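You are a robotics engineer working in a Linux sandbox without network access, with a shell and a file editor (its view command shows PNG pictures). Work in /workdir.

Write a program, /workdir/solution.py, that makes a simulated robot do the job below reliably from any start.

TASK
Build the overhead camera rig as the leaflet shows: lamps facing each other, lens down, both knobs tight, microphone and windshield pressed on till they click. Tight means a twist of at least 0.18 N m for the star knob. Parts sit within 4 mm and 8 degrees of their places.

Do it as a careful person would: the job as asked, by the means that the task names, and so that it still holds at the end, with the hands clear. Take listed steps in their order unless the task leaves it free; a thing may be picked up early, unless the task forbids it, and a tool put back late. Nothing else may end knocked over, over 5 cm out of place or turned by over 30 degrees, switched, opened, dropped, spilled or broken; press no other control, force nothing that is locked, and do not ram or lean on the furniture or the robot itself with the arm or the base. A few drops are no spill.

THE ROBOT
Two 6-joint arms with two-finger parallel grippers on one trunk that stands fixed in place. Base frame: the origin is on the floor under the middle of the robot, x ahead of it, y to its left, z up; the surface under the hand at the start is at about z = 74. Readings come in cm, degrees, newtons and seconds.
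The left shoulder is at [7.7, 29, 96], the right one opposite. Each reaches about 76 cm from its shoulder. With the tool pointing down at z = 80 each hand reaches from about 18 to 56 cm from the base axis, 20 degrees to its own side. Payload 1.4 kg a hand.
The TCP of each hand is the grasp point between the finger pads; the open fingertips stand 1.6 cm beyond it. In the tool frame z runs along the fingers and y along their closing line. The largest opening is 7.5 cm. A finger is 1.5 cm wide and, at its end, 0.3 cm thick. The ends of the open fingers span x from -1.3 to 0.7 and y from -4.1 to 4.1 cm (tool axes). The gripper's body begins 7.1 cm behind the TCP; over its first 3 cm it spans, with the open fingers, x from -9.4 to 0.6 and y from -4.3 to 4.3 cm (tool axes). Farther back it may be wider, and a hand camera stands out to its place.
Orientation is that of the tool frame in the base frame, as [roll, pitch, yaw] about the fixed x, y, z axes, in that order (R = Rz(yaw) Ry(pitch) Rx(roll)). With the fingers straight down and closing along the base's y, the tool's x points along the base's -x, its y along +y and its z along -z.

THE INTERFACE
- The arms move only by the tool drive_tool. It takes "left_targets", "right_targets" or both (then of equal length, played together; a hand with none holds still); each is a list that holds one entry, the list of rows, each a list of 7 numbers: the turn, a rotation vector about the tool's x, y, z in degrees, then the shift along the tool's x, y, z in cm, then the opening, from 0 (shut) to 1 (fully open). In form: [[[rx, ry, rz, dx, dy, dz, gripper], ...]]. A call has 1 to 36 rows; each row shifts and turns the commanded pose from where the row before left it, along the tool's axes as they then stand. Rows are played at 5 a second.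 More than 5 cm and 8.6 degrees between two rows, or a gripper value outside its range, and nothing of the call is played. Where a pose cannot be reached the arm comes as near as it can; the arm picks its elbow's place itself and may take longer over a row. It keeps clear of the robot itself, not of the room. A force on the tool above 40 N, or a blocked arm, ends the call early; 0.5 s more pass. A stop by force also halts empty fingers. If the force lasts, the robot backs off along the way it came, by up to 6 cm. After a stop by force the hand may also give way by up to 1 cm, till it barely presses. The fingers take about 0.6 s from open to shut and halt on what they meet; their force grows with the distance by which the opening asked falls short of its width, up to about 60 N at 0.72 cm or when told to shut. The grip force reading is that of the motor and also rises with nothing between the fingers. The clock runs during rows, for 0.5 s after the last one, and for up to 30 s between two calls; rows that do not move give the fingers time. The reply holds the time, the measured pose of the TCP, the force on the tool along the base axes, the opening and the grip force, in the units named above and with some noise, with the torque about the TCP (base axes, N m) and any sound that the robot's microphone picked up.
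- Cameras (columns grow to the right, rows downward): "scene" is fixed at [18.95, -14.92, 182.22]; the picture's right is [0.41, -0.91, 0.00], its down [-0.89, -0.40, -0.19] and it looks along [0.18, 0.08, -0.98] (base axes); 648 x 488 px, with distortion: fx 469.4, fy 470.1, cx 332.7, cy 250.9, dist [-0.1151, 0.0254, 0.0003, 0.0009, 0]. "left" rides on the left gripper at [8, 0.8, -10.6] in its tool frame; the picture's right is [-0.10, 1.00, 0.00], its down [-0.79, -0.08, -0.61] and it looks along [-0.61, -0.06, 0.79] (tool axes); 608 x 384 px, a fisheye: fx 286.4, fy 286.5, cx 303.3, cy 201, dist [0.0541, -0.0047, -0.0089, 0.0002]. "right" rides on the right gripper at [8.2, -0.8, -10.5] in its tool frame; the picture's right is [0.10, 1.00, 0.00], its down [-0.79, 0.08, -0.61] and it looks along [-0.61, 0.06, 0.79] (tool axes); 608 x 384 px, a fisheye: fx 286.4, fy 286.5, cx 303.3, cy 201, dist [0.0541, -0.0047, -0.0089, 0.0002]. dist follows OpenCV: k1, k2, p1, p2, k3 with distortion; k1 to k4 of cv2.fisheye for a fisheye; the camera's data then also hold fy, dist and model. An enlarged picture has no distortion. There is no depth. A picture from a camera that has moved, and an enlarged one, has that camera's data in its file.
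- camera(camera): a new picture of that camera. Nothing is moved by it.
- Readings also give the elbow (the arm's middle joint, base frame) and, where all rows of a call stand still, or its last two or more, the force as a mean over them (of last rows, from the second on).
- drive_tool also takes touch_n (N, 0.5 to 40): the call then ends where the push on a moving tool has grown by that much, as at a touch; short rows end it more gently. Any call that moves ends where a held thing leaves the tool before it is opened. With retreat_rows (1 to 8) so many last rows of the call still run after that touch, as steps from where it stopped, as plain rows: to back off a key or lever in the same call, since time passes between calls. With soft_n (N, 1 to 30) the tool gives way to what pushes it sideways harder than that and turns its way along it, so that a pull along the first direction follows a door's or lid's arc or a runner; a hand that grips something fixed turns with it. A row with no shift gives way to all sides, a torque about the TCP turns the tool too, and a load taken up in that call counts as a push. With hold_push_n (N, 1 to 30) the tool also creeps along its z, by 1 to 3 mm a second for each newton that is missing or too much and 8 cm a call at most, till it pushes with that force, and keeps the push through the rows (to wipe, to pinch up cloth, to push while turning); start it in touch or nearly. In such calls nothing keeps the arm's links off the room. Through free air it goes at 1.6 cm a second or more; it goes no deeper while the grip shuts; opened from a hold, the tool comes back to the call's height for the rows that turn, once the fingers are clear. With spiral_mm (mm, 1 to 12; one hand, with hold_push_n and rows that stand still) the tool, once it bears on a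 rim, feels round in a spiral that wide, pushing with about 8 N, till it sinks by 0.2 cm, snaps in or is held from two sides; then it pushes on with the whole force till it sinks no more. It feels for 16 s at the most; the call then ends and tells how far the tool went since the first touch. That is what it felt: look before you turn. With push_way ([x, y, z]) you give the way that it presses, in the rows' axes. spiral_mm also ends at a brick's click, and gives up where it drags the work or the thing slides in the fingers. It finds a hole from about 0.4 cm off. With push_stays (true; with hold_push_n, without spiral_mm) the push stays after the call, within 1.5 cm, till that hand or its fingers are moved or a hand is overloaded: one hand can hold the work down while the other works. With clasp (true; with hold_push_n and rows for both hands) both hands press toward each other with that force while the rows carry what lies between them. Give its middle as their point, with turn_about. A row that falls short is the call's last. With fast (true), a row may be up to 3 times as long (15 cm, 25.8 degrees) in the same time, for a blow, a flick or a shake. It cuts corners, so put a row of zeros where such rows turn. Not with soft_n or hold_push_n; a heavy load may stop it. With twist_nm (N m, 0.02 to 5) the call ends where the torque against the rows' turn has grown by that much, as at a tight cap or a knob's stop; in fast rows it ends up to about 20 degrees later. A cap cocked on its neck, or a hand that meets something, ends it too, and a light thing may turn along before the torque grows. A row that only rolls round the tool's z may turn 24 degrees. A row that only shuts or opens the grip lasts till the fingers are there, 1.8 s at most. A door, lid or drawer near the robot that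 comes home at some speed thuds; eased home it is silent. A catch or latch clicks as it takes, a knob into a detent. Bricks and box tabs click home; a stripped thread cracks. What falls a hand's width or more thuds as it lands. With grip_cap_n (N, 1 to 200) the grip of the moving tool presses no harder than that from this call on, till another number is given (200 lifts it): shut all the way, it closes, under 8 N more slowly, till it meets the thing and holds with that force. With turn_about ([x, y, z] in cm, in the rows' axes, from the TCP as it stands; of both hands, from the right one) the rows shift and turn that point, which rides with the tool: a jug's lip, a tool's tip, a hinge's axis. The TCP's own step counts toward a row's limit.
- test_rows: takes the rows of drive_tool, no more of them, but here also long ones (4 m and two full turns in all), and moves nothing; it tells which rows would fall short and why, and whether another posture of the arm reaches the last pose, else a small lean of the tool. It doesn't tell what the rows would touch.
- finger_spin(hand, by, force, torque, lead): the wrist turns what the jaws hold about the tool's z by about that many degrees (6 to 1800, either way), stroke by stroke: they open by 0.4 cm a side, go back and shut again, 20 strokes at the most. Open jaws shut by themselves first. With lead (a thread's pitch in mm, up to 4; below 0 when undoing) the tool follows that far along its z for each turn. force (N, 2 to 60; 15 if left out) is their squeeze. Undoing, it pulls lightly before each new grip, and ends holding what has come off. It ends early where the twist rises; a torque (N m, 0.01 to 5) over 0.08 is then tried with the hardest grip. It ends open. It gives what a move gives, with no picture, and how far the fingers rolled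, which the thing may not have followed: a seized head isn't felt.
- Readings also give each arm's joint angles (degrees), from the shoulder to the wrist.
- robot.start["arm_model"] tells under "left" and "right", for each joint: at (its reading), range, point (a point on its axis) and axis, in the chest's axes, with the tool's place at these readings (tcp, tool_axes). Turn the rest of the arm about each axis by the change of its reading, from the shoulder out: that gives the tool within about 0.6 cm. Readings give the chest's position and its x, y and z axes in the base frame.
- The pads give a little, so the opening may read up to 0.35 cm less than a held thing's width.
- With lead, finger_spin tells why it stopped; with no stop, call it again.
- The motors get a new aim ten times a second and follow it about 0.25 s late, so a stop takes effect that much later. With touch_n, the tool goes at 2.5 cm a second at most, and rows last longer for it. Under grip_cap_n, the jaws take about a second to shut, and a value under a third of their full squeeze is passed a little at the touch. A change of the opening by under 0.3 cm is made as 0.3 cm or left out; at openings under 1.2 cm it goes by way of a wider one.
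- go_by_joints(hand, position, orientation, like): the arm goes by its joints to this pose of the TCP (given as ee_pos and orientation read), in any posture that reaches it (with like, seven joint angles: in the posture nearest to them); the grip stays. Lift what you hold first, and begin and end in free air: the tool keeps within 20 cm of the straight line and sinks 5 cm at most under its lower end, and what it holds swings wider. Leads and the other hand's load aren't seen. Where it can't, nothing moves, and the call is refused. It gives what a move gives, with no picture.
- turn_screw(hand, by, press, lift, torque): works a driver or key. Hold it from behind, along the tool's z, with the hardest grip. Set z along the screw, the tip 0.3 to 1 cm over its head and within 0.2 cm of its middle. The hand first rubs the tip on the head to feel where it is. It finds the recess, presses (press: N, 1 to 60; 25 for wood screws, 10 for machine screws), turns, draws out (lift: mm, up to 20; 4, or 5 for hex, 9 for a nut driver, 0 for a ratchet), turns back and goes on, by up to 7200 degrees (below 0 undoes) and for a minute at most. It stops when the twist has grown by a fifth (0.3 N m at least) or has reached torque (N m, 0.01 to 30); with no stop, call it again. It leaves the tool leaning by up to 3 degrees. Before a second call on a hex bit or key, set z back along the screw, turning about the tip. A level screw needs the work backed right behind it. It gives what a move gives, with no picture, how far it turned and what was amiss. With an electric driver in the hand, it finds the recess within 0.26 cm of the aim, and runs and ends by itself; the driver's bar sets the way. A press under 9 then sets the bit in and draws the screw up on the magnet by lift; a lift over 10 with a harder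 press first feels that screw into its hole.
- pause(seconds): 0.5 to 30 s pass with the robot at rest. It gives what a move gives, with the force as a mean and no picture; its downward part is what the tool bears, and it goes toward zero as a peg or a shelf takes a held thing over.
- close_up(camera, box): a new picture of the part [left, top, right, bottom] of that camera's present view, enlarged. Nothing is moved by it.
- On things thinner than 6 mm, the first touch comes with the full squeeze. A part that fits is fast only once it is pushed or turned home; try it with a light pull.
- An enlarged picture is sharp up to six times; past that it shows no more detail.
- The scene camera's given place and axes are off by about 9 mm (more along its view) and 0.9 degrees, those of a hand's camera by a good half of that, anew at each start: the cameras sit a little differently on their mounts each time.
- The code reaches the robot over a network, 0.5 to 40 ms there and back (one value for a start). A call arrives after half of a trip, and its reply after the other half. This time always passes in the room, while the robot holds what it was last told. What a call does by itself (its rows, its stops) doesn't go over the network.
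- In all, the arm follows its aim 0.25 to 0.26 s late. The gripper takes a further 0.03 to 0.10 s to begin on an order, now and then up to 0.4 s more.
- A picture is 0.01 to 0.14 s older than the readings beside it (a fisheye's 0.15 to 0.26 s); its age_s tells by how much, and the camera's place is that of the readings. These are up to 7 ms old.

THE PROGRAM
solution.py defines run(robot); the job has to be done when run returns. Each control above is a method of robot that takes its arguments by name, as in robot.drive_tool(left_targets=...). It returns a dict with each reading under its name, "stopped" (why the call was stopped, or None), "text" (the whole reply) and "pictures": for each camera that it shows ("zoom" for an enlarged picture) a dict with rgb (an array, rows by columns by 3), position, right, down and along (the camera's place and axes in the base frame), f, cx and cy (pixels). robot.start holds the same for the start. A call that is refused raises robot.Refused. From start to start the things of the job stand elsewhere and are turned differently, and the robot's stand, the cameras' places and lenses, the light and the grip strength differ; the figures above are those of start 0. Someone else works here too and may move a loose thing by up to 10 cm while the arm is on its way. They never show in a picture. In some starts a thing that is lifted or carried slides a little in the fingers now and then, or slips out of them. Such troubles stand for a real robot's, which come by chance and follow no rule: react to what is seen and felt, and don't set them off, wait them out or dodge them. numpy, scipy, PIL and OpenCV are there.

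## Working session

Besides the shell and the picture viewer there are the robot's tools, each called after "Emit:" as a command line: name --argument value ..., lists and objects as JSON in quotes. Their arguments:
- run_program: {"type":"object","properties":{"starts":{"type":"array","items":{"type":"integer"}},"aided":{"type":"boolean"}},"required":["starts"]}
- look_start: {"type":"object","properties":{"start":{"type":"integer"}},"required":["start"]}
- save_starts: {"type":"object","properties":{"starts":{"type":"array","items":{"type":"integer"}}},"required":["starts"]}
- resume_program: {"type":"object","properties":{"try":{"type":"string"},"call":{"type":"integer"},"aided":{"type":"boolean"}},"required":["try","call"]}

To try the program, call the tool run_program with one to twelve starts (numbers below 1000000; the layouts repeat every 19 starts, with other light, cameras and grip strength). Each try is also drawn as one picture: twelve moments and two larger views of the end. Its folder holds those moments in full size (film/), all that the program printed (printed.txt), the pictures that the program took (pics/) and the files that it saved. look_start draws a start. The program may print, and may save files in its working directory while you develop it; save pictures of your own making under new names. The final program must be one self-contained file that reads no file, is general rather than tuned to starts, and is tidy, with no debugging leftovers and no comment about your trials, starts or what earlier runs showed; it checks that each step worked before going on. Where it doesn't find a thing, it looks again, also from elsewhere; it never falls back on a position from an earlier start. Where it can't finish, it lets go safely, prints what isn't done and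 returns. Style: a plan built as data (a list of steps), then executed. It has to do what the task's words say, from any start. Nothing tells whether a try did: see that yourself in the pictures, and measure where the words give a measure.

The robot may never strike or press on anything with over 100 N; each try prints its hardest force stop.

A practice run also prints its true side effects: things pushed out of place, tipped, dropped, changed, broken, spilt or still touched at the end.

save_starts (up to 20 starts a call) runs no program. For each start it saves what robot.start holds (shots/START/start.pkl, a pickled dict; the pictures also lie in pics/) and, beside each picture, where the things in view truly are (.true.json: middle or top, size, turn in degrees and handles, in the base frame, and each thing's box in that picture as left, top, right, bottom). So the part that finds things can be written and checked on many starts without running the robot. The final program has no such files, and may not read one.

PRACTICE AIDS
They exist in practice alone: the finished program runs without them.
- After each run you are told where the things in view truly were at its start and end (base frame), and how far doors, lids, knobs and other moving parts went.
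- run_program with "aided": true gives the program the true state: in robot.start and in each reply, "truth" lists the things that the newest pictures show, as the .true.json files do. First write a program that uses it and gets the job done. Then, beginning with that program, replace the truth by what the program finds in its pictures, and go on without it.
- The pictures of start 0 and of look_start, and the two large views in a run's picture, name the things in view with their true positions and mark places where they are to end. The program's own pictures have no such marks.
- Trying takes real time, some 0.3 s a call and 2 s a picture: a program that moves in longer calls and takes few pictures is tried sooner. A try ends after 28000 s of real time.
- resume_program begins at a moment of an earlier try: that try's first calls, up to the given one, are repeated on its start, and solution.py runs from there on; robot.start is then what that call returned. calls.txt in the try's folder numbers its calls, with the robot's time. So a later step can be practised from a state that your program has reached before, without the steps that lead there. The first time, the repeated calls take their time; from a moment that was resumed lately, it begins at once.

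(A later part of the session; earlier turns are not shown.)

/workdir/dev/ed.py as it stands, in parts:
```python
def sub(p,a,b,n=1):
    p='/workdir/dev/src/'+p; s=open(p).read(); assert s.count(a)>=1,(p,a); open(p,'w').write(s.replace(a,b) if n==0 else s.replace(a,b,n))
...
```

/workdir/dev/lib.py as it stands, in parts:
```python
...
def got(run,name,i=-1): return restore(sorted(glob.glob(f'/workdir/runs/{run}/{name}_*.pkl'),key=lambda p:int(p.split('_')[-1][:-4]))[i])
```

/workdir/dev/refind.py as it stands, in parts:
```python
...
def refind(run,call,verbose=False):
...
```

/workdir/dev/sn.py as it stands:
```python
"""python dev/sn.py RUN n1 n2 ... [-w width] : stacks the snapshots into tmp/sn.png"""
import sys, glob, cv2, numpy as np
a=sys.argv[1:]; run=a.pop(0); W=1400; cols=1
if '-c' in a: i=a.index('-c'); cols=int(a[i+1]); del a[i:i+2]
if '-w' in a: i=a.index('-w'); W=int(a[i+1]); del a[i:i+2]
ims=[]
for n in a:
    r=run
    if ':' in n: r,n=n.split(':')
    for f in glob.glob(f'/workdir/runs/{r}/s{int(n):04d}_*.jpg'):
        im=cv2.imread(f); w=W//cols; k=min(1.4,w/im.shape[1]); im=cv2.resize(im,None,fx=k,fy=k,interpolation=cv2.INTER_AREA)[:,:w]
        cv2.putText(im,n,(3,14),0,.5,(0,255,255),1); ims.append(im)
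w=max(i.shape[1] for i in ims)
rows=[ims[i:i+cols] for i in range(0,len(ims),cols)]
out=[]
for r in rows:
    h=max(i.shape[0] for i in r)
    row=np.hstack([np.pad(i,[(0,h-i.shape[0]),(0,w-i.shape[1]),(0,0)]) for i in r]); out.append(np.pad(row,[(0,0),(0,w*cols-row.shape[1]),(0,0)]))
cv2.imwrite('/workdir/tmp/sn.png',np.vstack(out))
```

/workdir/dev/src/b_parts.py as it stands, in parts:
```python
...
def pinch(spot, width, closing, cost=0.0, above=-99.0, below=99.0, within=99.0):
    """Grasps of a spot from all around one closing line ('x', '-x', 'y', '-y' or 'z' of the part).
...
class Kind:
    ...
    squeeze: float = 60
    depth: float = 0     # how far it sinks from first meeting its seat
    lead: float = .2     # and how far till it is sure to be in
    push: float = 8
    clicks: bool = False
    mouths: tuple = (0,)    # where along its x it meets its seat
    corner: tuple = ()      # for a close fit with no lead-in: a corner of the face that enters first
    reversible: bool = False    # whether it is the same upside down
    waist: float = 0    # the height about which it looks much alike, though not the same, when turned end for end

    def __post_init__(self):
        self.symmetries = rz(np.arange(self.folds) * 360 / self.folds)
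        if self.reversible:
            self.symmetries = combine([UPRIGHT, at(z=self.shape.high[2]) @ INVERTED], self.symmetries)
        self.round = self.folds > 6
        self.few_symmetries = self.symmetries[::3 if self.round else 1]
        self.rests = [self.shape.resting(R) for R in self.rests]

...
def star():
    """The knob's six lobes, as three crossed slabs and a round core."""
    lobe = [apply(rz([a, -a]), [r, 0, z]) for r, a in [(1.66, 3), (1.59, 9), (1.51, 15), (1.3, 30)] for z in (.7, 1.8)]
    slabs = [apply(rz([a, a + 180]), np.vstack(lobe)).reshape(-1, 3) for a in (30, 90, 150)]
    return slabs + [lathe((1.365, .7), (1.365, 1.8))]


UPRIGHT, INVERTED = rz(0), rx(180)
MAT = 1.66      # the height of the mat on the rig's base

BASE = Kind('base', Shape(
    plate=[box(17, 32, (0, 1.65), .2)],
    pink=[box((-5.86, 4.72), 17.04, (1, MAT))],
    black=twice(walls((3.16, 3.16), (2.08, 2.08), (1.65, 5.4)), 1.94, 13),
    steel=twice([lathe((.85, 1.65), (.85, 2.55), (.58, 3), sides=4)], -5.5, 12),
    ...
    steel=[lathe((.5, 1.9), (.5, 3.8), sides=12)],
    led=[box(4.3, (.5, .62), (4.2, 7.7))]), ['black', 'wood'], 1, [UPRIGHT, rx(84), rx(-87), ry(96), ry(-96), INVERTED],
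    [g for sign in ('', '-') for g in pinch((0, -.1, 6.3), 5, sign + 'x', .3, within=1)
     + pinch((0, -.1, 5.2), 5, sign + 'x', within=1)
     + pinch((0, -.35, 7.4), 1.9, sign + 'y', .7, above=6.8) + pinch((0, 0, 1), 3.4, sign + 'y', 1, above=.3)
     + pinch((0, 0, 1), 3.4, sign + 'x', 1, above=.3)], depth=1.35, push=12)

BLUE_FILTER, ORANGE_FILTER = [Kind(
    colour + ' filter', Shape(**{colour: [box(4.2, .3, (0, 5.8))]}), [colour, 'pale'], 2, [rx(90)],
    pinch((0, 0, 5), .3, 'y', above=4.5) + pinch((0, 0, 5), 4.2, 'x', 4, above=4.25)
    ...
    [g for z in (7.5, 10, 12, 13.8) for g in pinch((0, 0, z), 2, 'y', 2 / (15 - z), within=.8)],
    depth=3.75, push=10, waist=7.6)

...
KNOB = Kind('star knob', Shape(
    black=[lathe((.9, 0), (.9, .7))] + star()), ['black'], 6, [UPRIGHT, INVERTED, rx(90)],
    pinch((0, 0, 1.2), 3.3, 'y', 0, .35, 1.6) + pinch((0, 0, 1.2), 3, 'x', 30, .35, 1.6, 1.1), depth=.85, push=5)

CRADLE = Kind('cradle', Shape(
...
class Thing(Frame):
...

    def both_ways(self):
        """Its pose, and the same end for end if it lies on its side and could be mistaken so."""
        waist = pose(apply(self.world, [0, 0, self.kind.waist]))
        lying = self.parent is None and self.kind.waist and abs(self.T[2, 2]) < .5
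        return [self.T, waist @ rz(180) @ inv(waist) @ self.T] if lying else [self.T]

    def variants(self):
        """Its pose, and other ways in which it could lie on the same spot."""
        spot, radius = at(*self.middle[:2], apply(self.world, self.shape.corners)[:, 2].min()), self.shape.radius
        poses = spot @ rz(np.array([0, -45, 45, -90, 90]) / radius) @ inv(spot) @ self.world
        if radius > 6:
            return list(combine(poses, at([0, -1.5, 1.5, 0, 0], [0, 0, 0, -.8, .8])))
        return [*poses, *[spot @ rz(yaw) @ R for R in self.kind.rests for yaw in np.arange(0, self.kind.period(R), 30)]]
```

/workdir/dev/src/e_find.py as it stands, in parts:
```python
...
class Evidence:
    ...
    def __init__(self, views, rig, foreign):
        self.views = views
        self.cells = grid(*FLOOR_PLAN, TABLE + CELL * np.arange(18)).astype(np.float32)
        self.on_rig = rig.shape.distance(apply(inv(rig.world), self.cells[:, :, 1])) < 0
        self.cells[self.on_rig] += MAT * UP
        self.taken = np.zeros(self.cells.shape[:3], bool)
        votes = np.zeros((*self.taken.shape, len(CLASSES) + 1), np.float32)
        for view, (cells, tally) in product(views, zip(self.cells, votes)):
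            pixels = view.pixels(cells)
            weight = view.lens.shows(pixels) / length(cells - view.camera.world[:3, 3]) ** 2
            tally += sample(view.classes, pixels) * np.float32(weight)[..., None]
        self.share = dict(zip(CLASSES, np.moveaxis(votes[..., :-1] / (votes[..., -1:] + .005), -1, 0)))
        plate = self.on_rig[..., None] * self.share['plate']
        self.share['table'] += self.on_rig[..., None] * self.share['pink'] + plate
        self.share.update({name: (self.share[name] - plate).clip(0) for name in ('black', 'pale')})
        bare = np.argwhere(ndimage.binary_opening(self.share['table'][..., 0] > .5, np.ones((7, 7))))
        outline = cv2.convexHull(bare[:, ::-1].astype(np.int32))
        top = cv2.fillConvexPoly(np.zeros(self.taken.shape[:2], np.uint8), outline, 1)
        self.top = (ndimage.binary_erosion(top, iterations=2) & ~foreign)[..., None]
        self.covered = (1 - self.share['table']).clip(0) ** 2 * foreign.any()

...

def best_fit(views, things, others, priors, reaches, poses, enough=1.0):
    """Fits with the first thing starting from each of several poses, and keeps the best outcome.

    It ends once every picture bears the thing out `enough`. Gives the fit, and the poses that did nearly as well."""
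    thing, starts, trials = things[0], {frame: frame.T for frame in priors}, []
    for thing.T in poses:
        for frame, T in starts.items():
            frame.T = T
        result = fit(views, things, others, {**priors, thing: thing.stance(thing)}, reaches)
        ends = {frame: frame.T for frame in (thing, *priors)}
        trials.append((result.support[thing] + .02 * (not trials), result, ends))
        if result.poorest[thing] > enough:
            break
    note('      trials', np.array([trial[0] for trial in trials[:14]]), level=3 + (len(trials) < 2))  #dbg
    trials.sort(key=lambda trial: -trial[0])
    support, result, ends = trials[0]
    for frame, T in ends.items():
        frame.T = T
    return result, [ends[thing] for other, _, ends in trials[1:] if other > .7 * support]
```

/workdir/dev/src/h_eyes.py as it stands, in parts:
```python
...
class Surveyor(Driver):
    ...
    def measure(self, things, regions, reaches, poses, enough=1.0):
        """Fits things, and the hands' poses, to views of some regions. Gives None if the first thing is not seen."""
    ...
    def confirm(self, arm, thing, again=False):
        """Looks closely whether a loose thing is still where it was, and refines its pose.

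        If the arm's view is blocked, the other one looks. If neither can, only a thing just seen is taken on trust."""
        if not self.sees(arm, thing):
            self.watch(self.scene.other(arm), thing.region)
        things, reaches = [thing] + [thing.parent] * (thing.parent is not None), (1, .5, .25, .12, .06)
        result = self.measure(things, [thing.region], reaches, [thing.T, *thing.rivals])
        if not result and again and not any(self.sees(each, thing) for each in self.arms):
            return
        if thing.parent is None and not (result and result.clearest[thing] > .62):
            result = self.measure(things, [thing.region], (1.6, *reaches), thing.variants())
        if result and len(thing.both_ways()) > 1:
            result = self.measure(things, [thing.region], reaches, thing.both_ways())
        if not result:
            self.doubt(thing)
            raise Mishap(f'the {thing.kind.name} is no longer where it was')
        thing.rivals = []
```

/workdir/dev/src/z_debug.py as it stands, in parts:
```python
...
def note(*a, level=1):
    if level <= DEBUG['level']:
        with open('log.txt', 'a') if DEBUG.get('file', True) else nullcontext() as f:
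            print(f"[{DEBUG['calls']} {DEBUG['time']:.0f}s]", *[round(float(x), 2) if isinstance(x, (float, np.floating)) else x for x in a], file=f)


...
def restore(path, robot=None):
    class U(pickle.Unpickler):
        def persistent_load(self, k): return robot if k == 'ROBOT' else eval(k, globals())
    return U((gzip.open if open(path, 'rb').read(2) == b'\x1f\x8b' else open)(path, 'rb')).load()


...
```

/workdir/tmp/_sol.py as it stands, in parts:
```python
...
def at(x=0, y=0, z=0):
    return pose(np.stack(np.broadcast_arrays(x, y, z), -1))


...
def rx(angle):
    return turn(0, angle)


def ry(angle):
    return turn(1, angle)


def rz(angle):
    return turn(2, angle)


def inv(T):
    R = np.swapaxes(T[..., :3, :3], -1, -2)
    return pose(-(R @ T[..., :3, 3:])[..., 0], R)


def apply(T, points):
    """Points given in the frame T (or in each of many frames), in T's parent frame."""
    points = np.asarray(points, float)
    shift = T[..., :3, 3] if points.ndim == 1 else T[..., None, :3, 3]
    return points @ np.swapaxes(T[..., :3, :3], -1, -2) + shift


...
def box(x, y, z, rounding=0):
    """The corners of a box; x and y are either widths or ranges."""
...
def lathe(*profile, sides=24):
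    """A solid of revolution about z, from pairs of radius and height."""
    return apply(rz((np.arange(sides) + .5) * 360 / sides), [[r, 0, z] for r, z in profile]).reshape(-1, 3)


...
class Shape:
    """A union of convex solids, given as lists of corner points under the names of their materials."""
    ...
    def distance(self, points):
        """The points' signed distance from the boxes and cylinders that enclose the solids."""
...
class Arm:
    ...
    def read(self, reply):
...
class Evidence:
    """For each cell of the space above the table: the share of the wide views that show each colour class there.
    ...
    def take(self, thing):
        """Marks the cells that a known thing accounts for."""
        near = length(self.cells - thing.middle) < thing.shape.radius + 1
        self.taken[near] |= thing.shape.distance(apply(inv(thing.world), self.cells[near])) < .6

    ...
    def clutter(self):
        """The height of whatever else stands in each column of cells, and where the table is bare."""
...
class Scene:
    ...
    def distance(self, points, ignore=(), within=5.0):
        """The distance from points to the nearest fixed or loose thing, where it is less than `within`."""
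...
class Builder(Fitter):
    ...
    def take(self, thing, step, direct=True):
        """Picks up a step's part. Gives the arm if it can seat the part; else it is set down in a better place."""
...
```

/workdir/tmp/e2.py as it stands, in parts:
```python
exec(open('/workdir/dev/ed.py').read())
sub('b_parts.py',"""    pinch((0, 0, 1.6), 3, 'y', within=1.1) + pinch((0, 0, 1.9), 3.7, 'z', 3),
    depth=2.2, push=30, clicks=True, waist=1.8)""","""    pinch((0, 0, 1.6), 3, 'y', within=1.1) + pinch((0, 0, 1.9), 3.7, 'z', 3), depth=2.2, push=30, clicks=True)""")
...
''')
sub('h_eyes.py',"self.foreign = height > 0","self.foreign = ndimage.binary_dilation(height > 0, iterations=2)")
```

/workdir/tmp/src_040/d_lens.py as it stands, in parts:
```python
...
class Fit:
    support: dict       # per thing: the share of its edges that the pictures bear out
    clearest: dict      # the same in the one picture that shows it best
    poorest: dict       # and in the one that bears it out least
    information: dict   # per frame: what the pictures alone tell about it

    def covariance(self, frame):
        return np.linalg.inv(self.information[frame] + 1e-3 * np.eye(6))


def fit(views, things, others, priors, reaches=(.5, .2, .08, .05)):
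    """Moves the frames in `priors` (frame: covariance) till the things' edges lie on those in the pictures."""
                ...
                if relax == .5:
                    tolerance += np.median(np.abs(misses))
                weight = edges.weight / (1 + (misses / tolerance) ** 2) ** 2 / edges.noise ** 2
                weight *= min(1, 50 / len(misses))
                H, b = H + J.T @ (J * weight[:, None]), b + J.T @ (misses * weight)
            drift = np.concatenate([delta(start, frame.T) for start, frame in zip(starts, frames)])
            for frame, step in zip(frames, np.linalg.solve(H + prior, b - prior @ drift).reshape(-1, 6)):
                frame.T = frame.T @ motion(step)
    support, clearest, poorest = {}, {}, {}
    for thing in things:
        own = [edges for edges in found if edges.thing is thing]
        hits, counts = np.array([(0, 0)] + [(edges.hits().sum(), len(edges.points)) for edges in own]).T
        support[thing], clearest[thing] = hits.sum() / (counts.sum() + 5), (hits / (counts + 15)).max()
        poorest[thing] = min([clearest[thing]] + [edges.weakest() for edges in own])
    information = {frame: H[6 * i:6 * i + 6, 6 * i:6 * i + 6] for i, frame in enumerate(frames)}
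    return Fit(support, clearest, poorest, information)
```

```bash
cd /workdir && python dev/sn.py 042_start1016 1119 1123 && ls runs/042_start1016/pics | head -5; ls runs/042_start1016/pics | wc -l; ls runs/042_start1016/*.pkl | tr '\n' ' '
```

```text
000_left.json
000_left.png
000_right.json
000_right.png
000_scene.json
1754
runs/042_start1016/cp_1056.pkl runs/042_start1016/cp_1070.pkl runs/042_start1016/cp_111.pkl runs/042_start1016/cp_1134.pkl runs/042_start1016/cp_1218.pkl runs/042_start1016/cp_1264.pkl runs/042_start1016/cp_129.pkl runs/042_start1016/cp_1334.pkl runs/042_start1016/cp_1525.pkl runs/042_start1016/cp_1565.pkl runs/042_start1016/cp_1676.pkl runs/042_start1016/cp_1832.pkl runs/042_start1016/cp_1849.pkl runs/042_start1016/cp_1907.pkl runs/042_start1016/cp_192.pkl runs/042_start1016/cp_1937.pkl runs/042_start1016/cp_1954.pkl runs/042_start1016/cp_2035.pkl runs/042_start1016/cp_234.pkl runs/042_start1016/cp_272.pkl runs/042_start1016/cp_302.pkl runs/042_start1016/cp_315.pkl runs/042_start1016/cp_322.pkl runs/042_start1016/cp_354.pkl runs/042_start1016/cp_368.pkl runs/042_start1016/cp_427.pkl runs/042_start1016/cp_464.pkl runs/042_start1016/cp_482.pkl runs/042_start1016/cp_515.pkl runs/042_start1016/cp_528.pkl runs/042_start1016/cp_535.pkl runs/042_start1016/cp_537.pkl runs/042_start1016/cp_555.pkl runs/042_start1016/cp_59.pkl runs/042_start1016/cp_656.pkl runs/042_start1016/cp_684.pkl runs/042_start1016/cp_701.pkl runs/042_start1016/cp_735.pkl runs/042_start1016/cp_753.pkl runs/042_start1016/cp_76.pkl runs/042_start1016/cp_813.pkl runs/042_start1016/cp_863.pkl runs/042_start1016/cp_879.pkl runs/042_start1016/cp_959.pkl runs/042_start1016/survey_1116.pkl runs/042_start1016/survey_1261.pkl runs/042_start1016/survey_1315.pkl runs/042_start1016/survey_1562.pkl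 runs/042_start1016/survey_1616.pkl runs/042_start1016/survey_167.pkl runs/042_start1016/survey_1890.pkl runs/042_start1016/survey_1992.pkl runs/042_start1016/survey_409.pkl runs/042_start1016/survey_549.pkl runs/042_start1016/survey_59.pkl runs/042_start1016/survey_607.pkl runs/042_start1016/survey_793.pkl runs/042_start1016/survey_920.pkl 
```

View /workdir/tmp/sn.png

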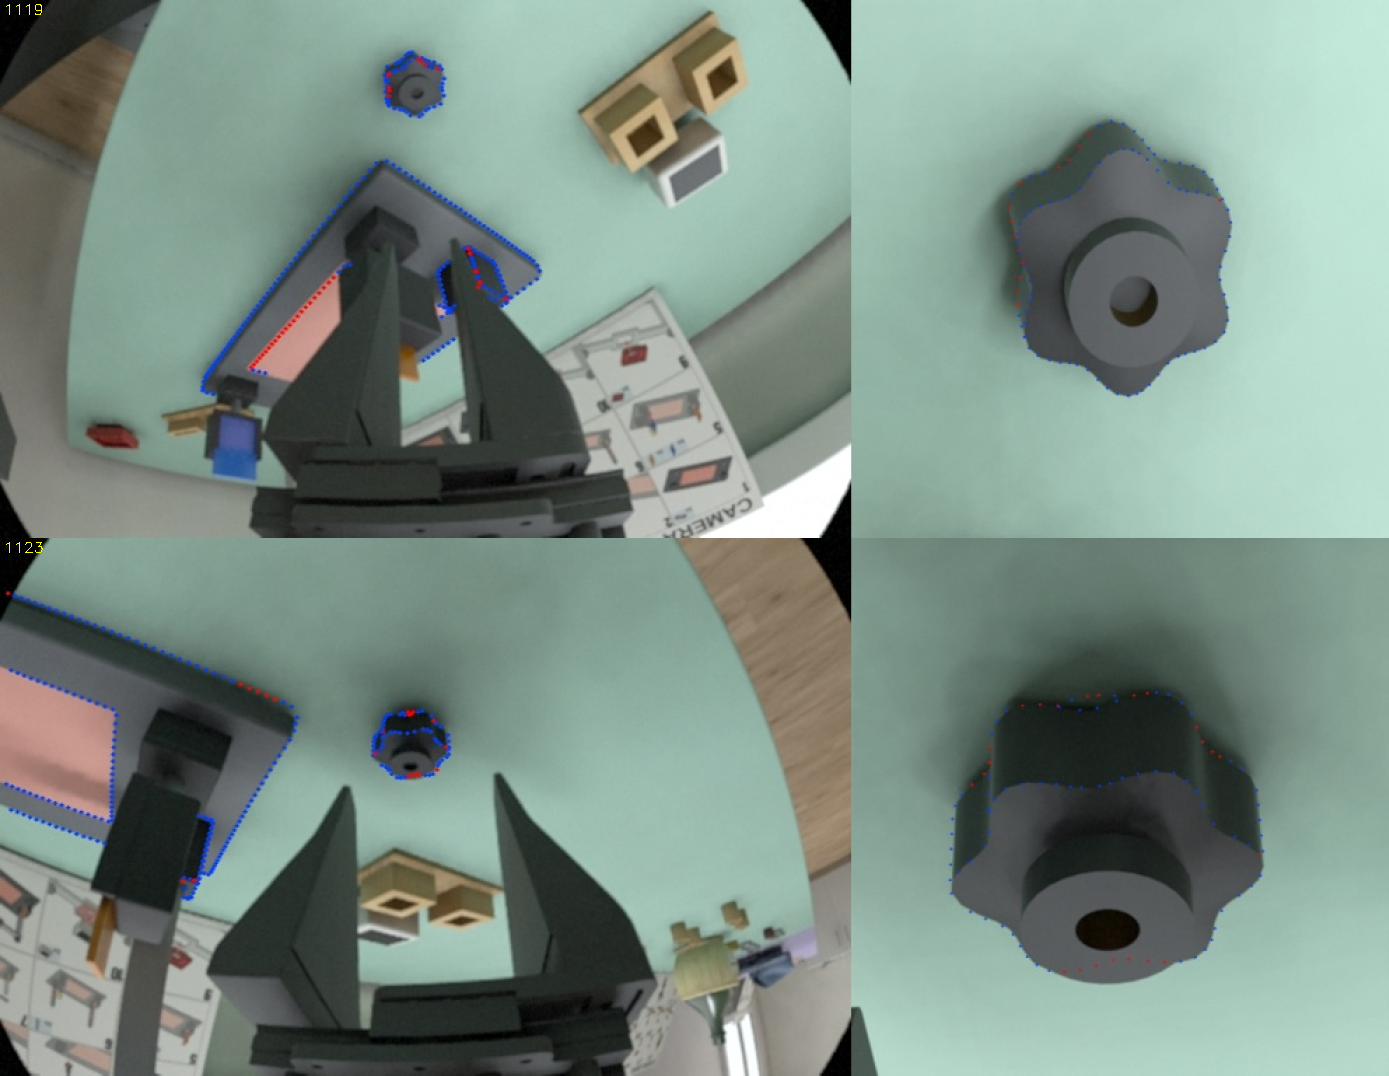

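```bash
cd /workdir && cp -r dev/src tmp/src_042 && cat > tmp/e1.py <<'EOF'
exec(open('/workdir/dev/ed.py').read())
sub('b_parts.py', """    waist: float = 0    # the height about which it looks much alike, though not the same, when turned end for end
""", """    twins: tuple = ()   # turns after which it looks much alike, though it is not the same
""")
sub('b_parts.py', """    led=[box(4.3, (.5, .62), (4.2, 7.7))]), ['black', 'wood'], 1, [UPRIGHT, rx(84), rx(-87), ry(96), ry(-96), INVERTED],
""", """    led=[box(4.3, (.5, .62), (4.2, 7.7))]), ['black', 'wood'], 1,
    [UPRIGHT, *rx([93.7, -93.3]), *ry([78, -78, 90, -90]), INVERTED],
""")
sub('b_parts.py', "depth=1.35, push=12)", "depth=1.35, push=12, twins=(rz(180),))")
sub('b_parts.py', "push=10, waist=7.6)", "push=10, twins=(at(z=15.2) @ INVERTED,))")
sub('b_parts.py', """    black=[lathe((.9, 0), (.9, .7))] + star()), ['black'], 6, [UPRIGHT, INVERTED, rx(90)],
    pinch((0, 0, 1.2), 3.3, 'y', 0, .35, 1.6) + pinch((0, 0, 1.2), 3, 'x', 30, .35, 1.6, 1.1), depth=.85, push=5)
""", """    black=[lathe((.9, 0), (.9, .7))] + star(),
    hole=[lathe((.33, -.005), (.33, .1), sides=16)]), ['black'], 6, [UPRIGHT, INVERTED, rx(90)],
    pinch((0, 0, 1.2), 3.3, 'y', 0, .35, 1.6) + pinch((0, 0, 1.2), 3, 'x', 30, .35, 1.6, 1.1),
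    depth=.85, push=5, twins=(at(z=1.8) @ INVERTED,))
""")
s=open('/workdir/dev/src/b_parts.py').read()
i=s.index("    def both_ways(self):"); j=s.index("    def variants(self):")
open('/workdir/dev/src/b_parts.py','w').write(s[:i]+s[j:])
sub('h_eyes.py', """        if result and len(thing.both_ways()) > 1:
            result = self.measure(things, [thing.region], reaches, thing.both_ways())
""", "")
sub('d_lens.py', """    information: dict   # per frame""", """    balance: dict       # the number of its edge points that are borne out, less a quarter of the others
    information: dict   # per frame""")
sub('d_lens.py', "    support, clearest, poorest = {}, {}, {}\n", "    support, clearest, poorest, balance = {}, {}, {}, {}\n")
sub('d_lens.py', """for edges in own])
    information""", """for edges in own])
        balance[thing] = (hits - (counts - hits) / 4).sum()
    information""")
sub('d_lens.py', "Fit(support, clearest, poorest, information)", "Fit(support, clearest, poorest, balance, information)")
s=open('/workdir/dev/src/e_find.py').read()
i=s.index("def best_fit(")
open('/workdir/dev/src/e_find.py','w').write(s[:i]+'''def best_fit(views, things, others, priors, reaches, poses, enough=1.0):
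    """Fits with the first thing starting from each of several poses, and keeps the best outcome.

    It ends once every picture bears the thing out `enough`. A thing on the table is also tried the other way round.
    Gives the fit, and the poses that did nearly as well."""
    def trial(T):
        for frame, start in starts.items():
            frame.T = start
        thing.T = T
        result = fit(views, things, others, {**priors, thing: thing.stance(thing)}, reaches)
        return result.support[thing] + .02 * (not trials), result, {frame: frame.T for frame in (thing, *priors)}

    thing, starts, trials = things[0], {frame: frame.T for frame in priors}, []
    for T in poses:
        trials.append(trial(T))
        if trials[-1][1].poorest[thing] > enough:
            break
    note('      trials', np.array([trial[0] for trial in trials[:14]]), level=3 + (len(trials) < 2))  #dbg
    trials.sort(key=lambda each: -each[0])
    support, result, ends = trials[0]
    for twin in thing.kind.twins if thing.stance is on_table and support > .3 else ():
        _, turned, turned_ends = trial(ends[thing] @ twin)
        note('      twin', thing.kind.name, ends[thing][:2, 3], ends[thing][2, :3], np.array([support, turned.support[thing], result.balance[thing], turned.balance[thing] / result.balance[thing]]), level=3)  #dbg
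        if turned.balance[thing] > 1.05 * result.balance[thing]:
            result, ends = turned, turned_ends
    for frame, T in ends.items():
        frame.T = T
    return result, [ends[thing] for other, _, ends in trials[1:] if other > .7 * support]
''')
EOF
python tmp/e1.py; cat dev/firsts.py; for r in runs/042_start*; do echo $r $(grep -E "DROP (lamp|star|post|blue|orange)" $r/log.txt | sed -E 's/^\[([0-9]+) [0-9]+s\] DROP/\1/; s/\[.*//' | tr '\n' ' ') "| surveys" $(ls $r/survey_*.pkl | sed -E 's/.*_([0-9]+).pkl/\1/' | sort -n | tr '\n' ' '); done
```

```text
"""Replays first surveys and compares with the truth."""
exec(open('/workdir/dev/lib.py').read()); DEBUG['level']=0
for run in sys.argv[1:]:
    run=run.split('/')[-1]
    try: views=got(run,'survey',0); b=got(run,'cp',0)[0]
    except IndexError: continue
    for v in views:
        if not v.classes[...,-1].any(): seen=v.classes[...,8]>0; hidden=lambda v,a:1.-seen; v.classes=classify(v,[])
    old=b.scene.things; b.scene.things=[b.rig]; t0=time.time(); b.take_stock(Evidence(views,b.rig,np.False_))
    bad=[(t.kind.name,t.middle.round(),d) for t in b.scene.things if (d:=min(round(float(length(o.middle-t.middle)+angle_between(o.world[:3,2],t.world[:3,2])/30),1) for o in old if o.kind is t.kind))>1]
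    print(run,len(b.scene.things),bad,round(time.time()-t0),flush=True)
runs/042_start1016 313 lamp 366 blue filter 526 post 877 star knob 1068 star knob | surveys 59 167 409 549 607 793 920 1116 1261 1315 1562 1616 1890 1992
runs/042_start301 265 lamp | surveys 60 155 308 1103 1814 1918 2009 2057 2105 2153 2201 2253 2291
runs/042_start302 129 star knob 304 lamp 441 orange filter | surveys 56 173 348 482 537 571 609 661 709 755
runs/042_start303 | surveys 58 112 1122 1241 1305
runs/042_start304 191 lamp 517 orange filter | surveys 59 233 293 351 562 983 1032 1089 1142 1193 1242 1291 1403 1766 2137
runs/042_start305 299 blue filter 415 orange filter | surveys 59 158 344 461 509 557 605 653 706 759
runs/042_start306 239 lamp 613 post 1042 star knob | surveys 59 175 282 702 881 933 979 1027 1090 1137 1185
runs/042_start307 449 post 642 star knob | surveys 57 107 480 685 1207 1272 1396 1461
runs/042_start308 238 lamp 1059 star knob | surveys 59 170 298 482 747 1111 1311 1372 1439
runs/042_start309 264 blue filter 514 orange filter | surveys 59 320 380 447 561 1244
runs/042_start310 382 orange filter 840 star knob | surveys 59 178 427 651 887 1494 1611 1828
runs/042_start311 160 lamp | surveys 58 203 286 330 374 418 456 494 532 576
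```

```bash
cd /workdir && cat > tmp/e2.py <<'EOF'
exec(open('/workdir/dev/ed.py').read())
sub('b_parts.py', """MAT = 1.66      # the height of the mat on the rig's base
""", """MAT = 1.66      # the height of the mat on the rig's base
MAT_SHAPE = Shape(pink=[box((-5.86, 4.72), 17.04, (0, MAT))])
""")
sub('b_parts.py', "    pink=[box((-5.86, 4.72), 17.04, (1, MAT))],\n", "    pink=MAT_SHAPE.solids,\n")
sub('b_parts.py', "[colour, 'pale'], 2, [rx(90)],", "[colour, 'pale'], 2, [rx(90), ry(90), INVERTED],")
sub('e_find.py', """        self.on_rig = rig.shape.distance(apply(inv(rig.world), self.cells[:, :, 1])) < 0
""", """        self.on_rig, on_mat = [shape.distance(apply(inv(rig.world), self.cells[:, :, 1])) < 0
                               for shape in (rig.shape, MAT_SHAPE)]
""")
sub('e_find.py', "plate = self.on_rig[..., None] * self.share['plate']", "plate = (self.on_rig & ~on_mat)[..., None] * self.share['plate']")
sub('e_find.py', "self.covered = (1 - self.share['table']).clip(0) ** 2 * foreign.any()", "self.covered = (1 - np.maximum.accumulate(self.share['table'], axis=2)).clip(0) ** 2 * foreign.any()")
EOF
python tmp/e2.py; export OMP_NUM_THREADS=1
(python dev/refind.py 042_start311:203 042_start311:286 042_start301:308 042_start304:233 042_start305:461 042_start1016:1116 > tmp/r1.txt 2>&1 &
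python dev/refind.py 042_start310:887 041_start1014:134 042_start1016:409 042_start302:348 042_start306:282 042_start308:298 042_start301:2057 > tmp/r2.txt 2>&1; wait); cat tmp/r1.txt tmp/r2.txt | sed -E 's/ +/ /g; s/\[ /[/g; s/ \]/]/g; s/([ \[-])0\./\1./g' | cut -c1-1500
```

```text
042_start311 203 6s twin lamp [39.09 20.97] [-. -. 1.] [.83 .62 452.01 .45] | twin star knob [50.06 26.91] [-. . 1.] [.84 .49 147.5 .56] | twin star knob [59.83 4.31] [-. . 1.] [.71 .42 96. .59] | twin lamp [42.78 -14.5] [-. -1. -.06] [.7 .51 277.25 .95] | lamp [42.8 -14.5] s0.82 .70 | lamp [42.78 -14.5] .57 6
042_start311 286 6s twin star knob [50.07 26.9] [-. . 1.] [.79 .45 139.75 .51] | twin star knob [59.82 4.27] [-. . 1.] [.81 .54 116.25 .73] | twin lamp [42.73 -14.49] [-. -1. -.06] [.77 .5 306.79 .83] | lamp [42.7 -14.5] s0.83 .77 | lamp [42.73 -14.49] .64 5
042_start301 308 6s twin star knob [60.61 -7.22] [-. -. 1.] [.79 .56 95.5 .77] | twin star knob [41.86 18.96] [-. -. 1.] [.82 .36 146.5 .39] | twin lamp [46.89 18.01] [. 1. -.07] [.72 .65 370.87 .63] | lamp [46.9 18.] s0.86 .70 | lamp [46.89 18.01] .6 5
042_start304 233 41s twin lamp [31.66 10.45] [-. . 1.] [.84 .45 275.93 .64] | twin star knob [54.45 -4.85] [-. . 1.] [.71 .43 105.75 .63] | twin star knob [40.22 11.71] [-. . 1.] [.83 .6 134.75 .92] | twin lamp [82.27 -67.9] [-. -. 1.] [.31 .25 32.67 .59] | lamp [82.3 -67.9] s0.78 .31 | lamp [81.7 -63.1] s0.77 .23 | lamp [81.4 -67.3] s0.76 .21 | twin lamp [54.81 -15.77] [. -1. -.06] [.53 .46 70.52 1.72] | twin lamp [54.81 -15.78] [-. -1. -.06] [.47 .47 56.24 2.42] | lamp [54.9 -15.9] s0.75 .47 | lamp [82.1 -50.4] s0.74 .17 | lamp [81.9 -48.3] s0.72 .17 | twin lamp [43.95 -16.07] [. 1. -.06] [.38 .25 55.78 .19] | lamp [43.9 -16.1] s0.68 .36 | lamp [81.7 -54.4] s0.67 .17 | lamp [79.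 -65.5] s0.64 .22 | twin lamp [43.57 -19.25] [. -1. -.06] [.37 .29 63.68 .6] | lamp [43.6 -19.3] s0.64 .37 | lamp [80.5 -42.1] s0.61 .15 | lamp [80.7 -47.2] s0.56 .18 | twin lamp [44.98 -40.69] [.98 . .21] [.31 .34 42.14 2.19] | lamp [45.1 -40.7] s0.56 .34 | twin lamp [51.1 -16.18] [-1. -. -.] [.41 .39 83.8 1.03] | lamp [51.1 -16.2] s0.55 .41 | lamp [82.1 -59.3] s0.54 .23 | twin lamp [50.21 -8.49] [. 1. -.06] [.39 .25 100.31 .13] | lamp [50.2 -8.5] s0.53 .37 | lamp [54.9 -15.92] .35 28
042_start305 461 6s twin star knob [35.44 32.29] [-. . 1.] [.84 .43 131.5 .46] | twin star knob [32.56 25.87] [-. . 1.] [.75 .43 104. .61] | orange filter [53.4 -34.9] s1.00 .13 | orange filter [54.2 -28.5] s1.00 .18 | orange filter [33.8 -47.7] s0.88 .80 | orange filter [33.76 -47.67] .7 6
042_start1016 1116 3s twin star knob [35.16 19.24] [-. -. -1.] [.69 .63 181.75 .59] | star knob [35.2 19.2] s0.93 .69 | star knob [35.16 19.24] .64 3
042_start310 887 3s twin star knob [25.56 7.64] [. -. 1.] [.75 .71 130. 1.35] | star knob [25.8 7.3] s0.95 .71 | star knob [25.79 7.27] .67 3
041_start1014 134 7s twin lamp [59.57 -14.34] [. -. 1.] [.66 .55 290.99 .52] | twin lamp [39.17 20.81] [-. -. 1.] [.79 .6 398.76 .53] | twin star knob [50.22 26.57] [-. . 1.] [.76 .55 124.25 .86] | twin star knob [59.94 3.88] [-. . 1.] [.68 .45 83.75 .73] | microphone [43.4 -12.5] s0.81 .69 | microphone [84. -30.8] s0.76 .17 | microphone [63.3 -12.4] s0.75 .24 | microphone [74.7 -29.5] s0.70 .20 | microphone [64.3 -13.1] s0.70 .21 | microphone [43.4 -12.54] .56 10
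042_start1016 409 6s twin star knob [30.07 34.81] [-. -. 1.] [.76 .35 119. .37] | twin star knob [60.53 9.88] [-. . 1.] [.76 .53 118.25 .73] | blue filter [41.5 -23.6] s1.00 .66 | blue filter [41.53 -23.64] .66 4
042_start302 348 18s twin star knob [36.39 13.13] [. . 1.] [.81 .42 135.75 .55] | twin star knob [64.99 -6.32] [-. 1. -.] [.75 .44 82.75 .57] | twin lamp [44.34 8.16] [. . 1.] [.38 .32 120.95 .58] | twin lamp [44.33 7.69] [. . 1.] [.76 .53 374.61 .56] | lamp [44.3 7.7] s0.73 .76 | lamp [44.33 7.69] .56 6
042_start306 282 6s twin lamp [35.37 9.99] [.01 . 1.] [.64 .49 224.59 .93] | twin star knob [40.95 1.04] [-. . 1.] [.77 .37 136.25 .43] | twin star knob [62.08 14.35] [-. . 1.] [.74 .53 101.5 .8] | twin lamp [48.29 -58.55] [. . 1.] [.79 .44 204. .64] | lamp [48.3 -58.5] s0.92 .79 | lamp [48.29 -58.55] .73 6
042_start308 298 13s twin lamp [55.16 4.93] [-. . 1.] [.77 .47 226.36 .76] | twin star knob [22.36 36.34] [-. -. 1.] [.74 .45 62.75 .65] | twin star knob [53. 12.46] [-. . 1.] [.78 .46 112. .57] | twin lamp [26.07 -29.99] [. -. 1.] [.64 .41 137.66 .76] | twin lamp [26.04 -30.01] [. -. 1.] [.65 .4 141.16 .74] | lamp [26. -30.] s0.92 .63 | lamp [26.04 -30.01] .58 7
042_start301 2057 6s twin star knob [60.67 -7.16] [-. -. 1.] [.85 .52 103.75 .58] | twin star knob [41.9 19.03] [-. . 1.] [.84 .41 152.75 .46] | orange filter [56. -35.1] s1.00 .07 | orange filter [58.5 -29.2] s1.00 .13 | orange filter [35.5 -49.1] s0.85 .85 | orange filter [35.46 -49.07] .72 6
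```

```bash
cd /workdir && export OMP_NUM_THREADS=1 && cat > tmp/v1.py <<'EOF'
exec(open('/workdir/dev/refind.py').read().split("if __name__")[0])
ims=[]
for run,call in (('042_start304',233),('041_start1014',134),('042_start311',203)):
    cps=sorted(glob.glob(f'/workdir/runs/{run}/cp_*.pkl'),key=num)
    b0=restore(cps[0])[0]; ev=Evidence(got(run,'survey',0),b0.rig,np.False_)
    for t in b0.scene.things: ev.take(t)
    F=ndimage.binary_dilation(ev.clutter()[0]>0,iterations=2)
    ev=Evidence(restore(f'/workdir/runs/{run}/survey_{call}.pkl'),b0.rig,F)
    a=np.dstack([ev.covered[...,2],ev.share['table'][...,2].clip(0,1),F*1.]); b=np.dstack([ev.covered[...,2]*ev.top[...,0],ev.share['black'][...,2],ev.top[...,0]*.5])
    ims.append(np.hstack([a,b])[::-1,::-1])
cv2.imwrite('/workdir/tmp/v1.png',cv2.resize((np.vstack(ims)*255).astype(np.uint8)[...,::-1],None,fx=2,fy=2,interpolation=0))
EOF
python tmp/v1.py
```

```text
(no output)
```

View /workdir/tmp/v1.png

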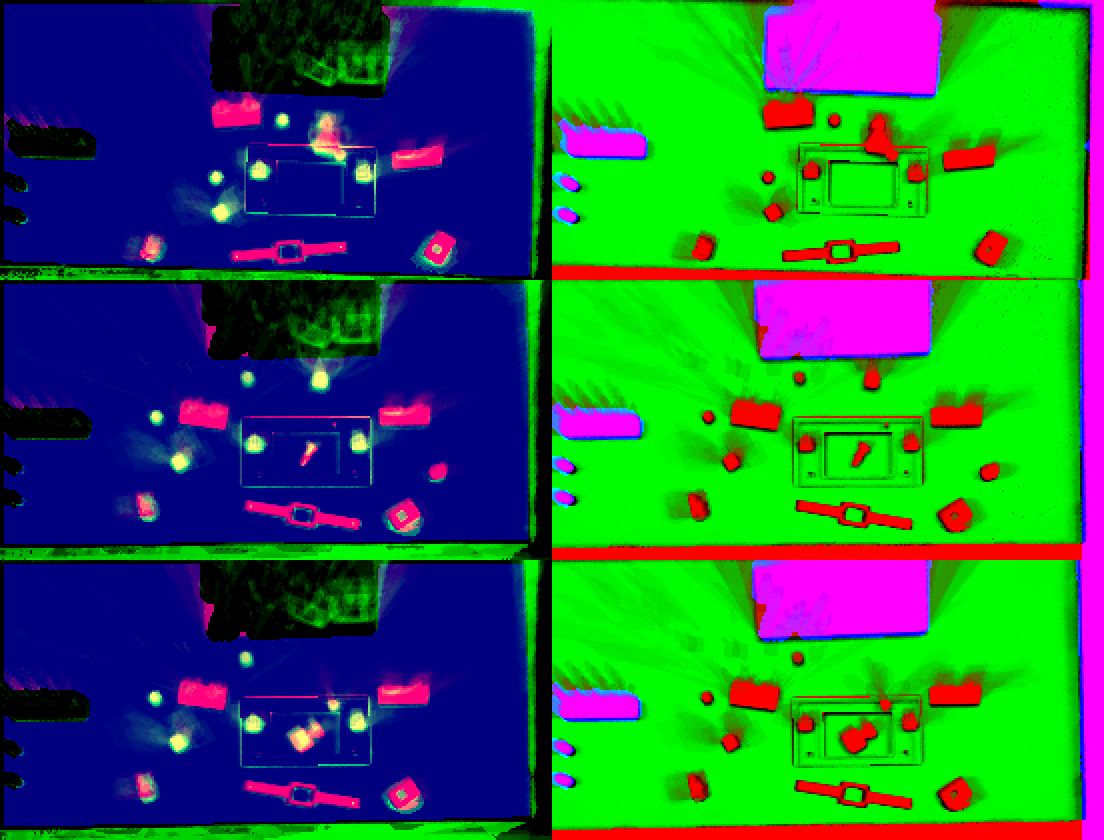

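```bash
cd /workdir && sed -n 1,40p dev/src/c_arm.py; cat dev/src/g_robot.py
```

```text
# -------------------------------------------------------------------------------------- arms

JOINT_LOW = np.array([-148, -88, 22, -88, 15, -118])
JOINT_HIGH = np.array([173, 118, 145, 88, 165, 118])
STIFFNESS = np.radians([80, 80, 80, 10, 10, 10])        # N m per degree by which a joint is held off its aim
FRICTION = np.array([.15, .25, .3, .3, .35, .3])        # how far each joint trails its aim in free air
FULL_GAP = 7.5


def links(side, q):
    """The frames of the six links and of the tool, for one set of joint angles or for many."""
    q = np.moveaxis(q, -1, 0)
    frames = [at(6, 30 * side, 96) @ rz(-side * q[0])]
    for joint in (at(2) @ ry(q[1]), at(z=26.4) @ ry(q[2] - 90), at(24.5, 0, 6) @ ry(q[3]),
                  at(7.4) @ rz(side * (q[4] - 90)), rx(-side * q[5]), at(16.63, 0, -4.4) @ ry(90)):
        frames.append(frames[-1] @ joint)
    return frames


def joints_for(side, T):
    """Inverse kinematics. A pose out of reach gives a straight elbow, which lies outside the limits."""
    wrist = apply(T, [-4.4, 0, -16.63]) - [6, 30 * side, 96]
    bearing = np.degrees(np.arctan2(wrist[..., 1], wrist[..., 0]))
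    R = rz(-bearing) @ T @ ry(-90)
    pitch = (np.arctan2(-R[..., 2, 0], R[..., 0, 0]) + np.pi / 2) % (2 * np.pi) - np.pi / 2
    yaw, roll = np.arcsin(np.clip(R[..., 1, 0], -1, 1)), np.arctan2(-R[..., 1, 2], R[..., 1, 1])
    out = length(wrist[..., :2]) - 2 - 7.4 * np.cos(pitch)
    up = wrist[..., 2] + 7.4 * np.sin(pitch)
    upper, fore = 26.4, np.hypot(24.5, 6)
    bend = np.arccos(np.clip((out ** 2 + up ** 2 - upper ** 2 - fore ** 2) / (2 * upper * fore), -1, 1))
    shoulder = np.arctan2(out, up) - np.arctan2(fore * np.sin(bend), upper + fore * np.cos(bend))
    elbow = bend + np.arctan2(6, 24.5)
    return np.degrees(np.stack([-side * np.radians(bearing), shoulder, elbow, pitch - shoulder - elbow + np.pi / 2,
                                np.pi / 2 + side * yaw, -side * roll], -1))


def slack(q):
    """The distance to the nearest joint limit."""


# ------------------------------------------------------------------------------------- robot

class Driver:
    """Moves the arms and takes pictures."""

    def __init__(self, robot):
        self.robot = robot
        self.arms = [Arm(name, robot.start) for name in ('left', 'right')]
        self.scene = Scene(self.arms)
        self.clicks = 0

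    def play(self, arm, aims, **options):
        """Gives the motors one aim after another, in rows. Tells why they were stopped, if they were."""
        rows, reached = [], [arm.aim]
        for aim in aims:
            step = delta(reached[-1], aim)
            for remaining in range(int(max(length(step[:3]) / 4.8, length(step[3:]) / 8.4)) + 1, 0, -1):
                step = delta(reached[-1], aim) / remaining
                shift, turning = step[:3].round(2), step[3:].round(1)
                reached.append(reached[-1] @ motion([*shift, *turning]))
                rows.append(np.r_[turning, shift, arm.opening].tolist())
        for some in np.array_split(np.arange(len(rows)), (len(rows) + 35) // 36):
            reply = self.robot.drive_tool(**{arm.name + '_targets': [[rows[i] for i in some]]}, **options)
            arm.aim = reached[some[-1] + 1]
            self.clicks += reply['text'].count('snap')
            for each in self.arms:
                each.read(reply)
            if reply['stopped']:
                return reply['stopped']
        return None

    def follow(self, arm, angles, pace, **options):
        """Leads the motors' aim through a close series of joint angles, at most `pace` cm a row, and rests there."""
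        angles = np.vstack([joints_for(arm.side, arm.aim), angles])
        poses = links(arm.side, angles)[-1]
        steps = delta(poses[:-1], poses[1:])
        rows = np.r_[0, np.cumsum(np.maximum(length(steps[:, :3]) / pace, length(steps[:, 3:]) / min(8, 3 * pace)))]
        stops = np.r_[np.linspace(0, rows[-1], int(rows[-1]) + 2)[1:], rows[-1], rows[-1]]
        angles = np.stack([np.interp(stops, rows, joint) for joint in angles.T], -1)
        return self.play(arm, links(arm.side, angles)[-1], **options)

    def glide(self, arm, angles, pace):
        """Moves through free air, with each joint's aim as far ahead as its friction needs."""
        arm.feel_free()
        last = angles[-1] - angles[-20]
        lead = np.where(np.abs(last) > FRICTION / 8, FRICTION * np.sign(last), arm.lead)
        if stopped := self.follow(arm, angles + lead, pace):
            raise Mishap('the arm was stopped: ' + stopped)

    def travel(self, arm, goal):
        """Brings the arm to the joint angles `goal` by a free way."""
        for tolerance in (1, 1.5, 2, 3):
            miss = delta(arm.true_pose(goal), arm.true_pose(arm.q))
            if length(miss[:3]) < tolerance and length(miss[3:]) < 2.5 * tolerance:
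                return
            arm.correct(arm.bent_pose())
            arm.located = False
            path, margin = plan_path(self.scene, arm, goal)
            if margin < MARGIN: note('   narrow path', len(path), margin)  #dbg
            self.glide(arm, np.vstack([np.linspace(a, b, 60) for a, b in zip(path, path[1:])]), 1.6 * margin)
            arm.feel_free()
        raise Mishap('the arm does not get there')

    def make_room(self, arm):
        """Moves the arm a little away from the other one, if they are close."""
        q = arm.q + np.vstack([np.zeros(6), np.random.default_rng(0).normal(size=(400, 6))]) * 2 / SWEEP
        room = [self.scene.clearance(arm, each, arm.gap, load=arm.held, other_arm=False)
                for each in (q, (q + arm.q) / 2)]
        distance = apart(arm.balls(q, arm.gap, arm.held), self.scene.other(arm).bulk())
        gain = (distance - distance[0]) * (np.min(room, 0) > MARGIN) * (arm.slack(q) > 3)
        if distance[0] < 7 and gain.max() > 1:
            self.glide(arm, np.linspace(arm.q, q[gain.argmax()], 20), 2.5)

    def line(self, arm, T):
        """Joint angles along the straight line from the tool to the true pose T."""
        return arm.solve(arm.tool.T @ motion(np.linspace(0, 1, 20)[:, None] * delta(arm.tool.T, T)))

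    def slide(self, arm, T, pace=1.0):
        arm.feel_free()
        self.glide(arm, self.line(arm, T), pace)

    def settle(self, arm, T, tolerance=.1, pace=1.0):
        """Slides to T, or onto something just short of it, and makes up for what the soft joints leave over."""
        overrun = 0
        for _ in range(4):
            start = arm.tool.T[:3, 3]
            self.slide(arm, T, pace)
            arm.feel_free()
            miss = T[:3, 3] - arm.tool.T[:3, 3]
            overrun += miss
            note('      settle', miss * 10, length(delta(T, arm.tool.T)[3:]), arm.force, level=3)  #dbg
            if length(miss * [1, 1, .5]) < tolerance and length(delta(T, arm.tool.T)[3:]) < 10 * tolerance:
                return
            if length(miss) > np.clip(3 * length(arm.tool.T[:3, 3] - start), .4, 1.7):
                self.slide(arm, pose(-overrun) @ arm.tool.T)
                arm.feel_free()
                note('      blocked', (T[:3, 3] - arm.tool.T[:3, 3]) * 10, arm.force)  #dbg
                break
        if length(miss) > .85:
            self.scene.shunned.append(T)
            raise Mishap('the hand has met something')

    def bear(self, arm, T, point, force):
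        """The motors' aim with which the tool, held at the true pose T, exerts a force at a point."""
        q = arm.solve(T)
        return q + joint_torques(arm.side, q, point, force) * (1 / STIFFNESS + arm.errors[12:18])

    def press(self, arm, T, point, force):
        """Presses straight down. Aiming the tool lower instead would make the soft wrist shove sideways."""
        way = arm.solve(raised(-1)(T)) - arm.solve(T)
        aim = self.bear(arm, T, point, -force * UP) + np.where(np.abs(way) > .15, FRICTION * np.sign(way), arm.lead)
        return self.follow(arm, np.linspace(joints_for(arm.side, arm.aim), aim, 20), 1.2)

    def rub(self, arm, poses, point, forces, **options):
        """Takes the tool through a series of poses, one a row, while it exerts a force or a series of them."""
        way = np.diff(arm.solve(poses), axis=0, prepend=[arm.q])
        aims = [self.bear(arm, T, point, force) for T, force in zip(poses, np.broadcast_to(forces, (len(poses), 3)))]
        aims = links(arm.side, aims + FRICTION * np.clip(way / .05, -1, 1))[-1]
        return self.play(arm, [*aims, aims[-1], aims[-1]], **options)

    def relax(self, arm):
        """Takes the strain off the arm where it stands. If the arm just goes along, it had none."""
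        for _ in range(2):
            ahead = arm.strain / STIFFNESS
            if np.abs(ahead).max() > .5:
                q, T, s = arm.q, arm.tool.T, arm.strain / STIFFNESS + arm.lead  #dbg
                self.follow(arm, np.linspace(joints_for(arm.side, arm.aim), arm.solve(arm.tool.T), 20), 2.5)
                note('      relax', q, s, arm.q - q, arm.strain / STIFFNESS + arm.lead, arm.tool.T[:3, 3] - T[:3, 3], level=3)  #dbg
                if arm.strain / STIFFNESS @ ahead > .7 * ahead @ ahead:
                    arm.feel_free()

    def open_to(self, arm, gap):
        arm.opening = min(gap / FULL_GAP, 1.0)
        self.play(arm, [arm.aim])

    def shut(self, arm, force):
        arm.opening = 0.0
        self.play(arm, [arm.aim] * 3, grip_cap_n=force)

    def look(self, arm, points=None):
        """A view from the arm's camera; a close one if there are points to be shown."""
        screen = self.scene.other(arm).screen()
        if points is None:
            return View(self.robot.camera(camera=arm.name)['pictures'][arm.name], arm, screen)
        pixels = arm.pixels(points)
        middle, half = (pixels.min(0) + pixels.max(0)) / 2, np.clip(np.ptp(pixels, axis=0).max() / 2, 45, 185)
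        middle = np.clip(middle, half, arm.lens.size - half)
        region = np.r_[middle - half, middle + half].astype(int).tolist()
        return View(self.robot.close_up(camera=arm.name, box=region)['pictures']['zoom'], arm, screen)
```

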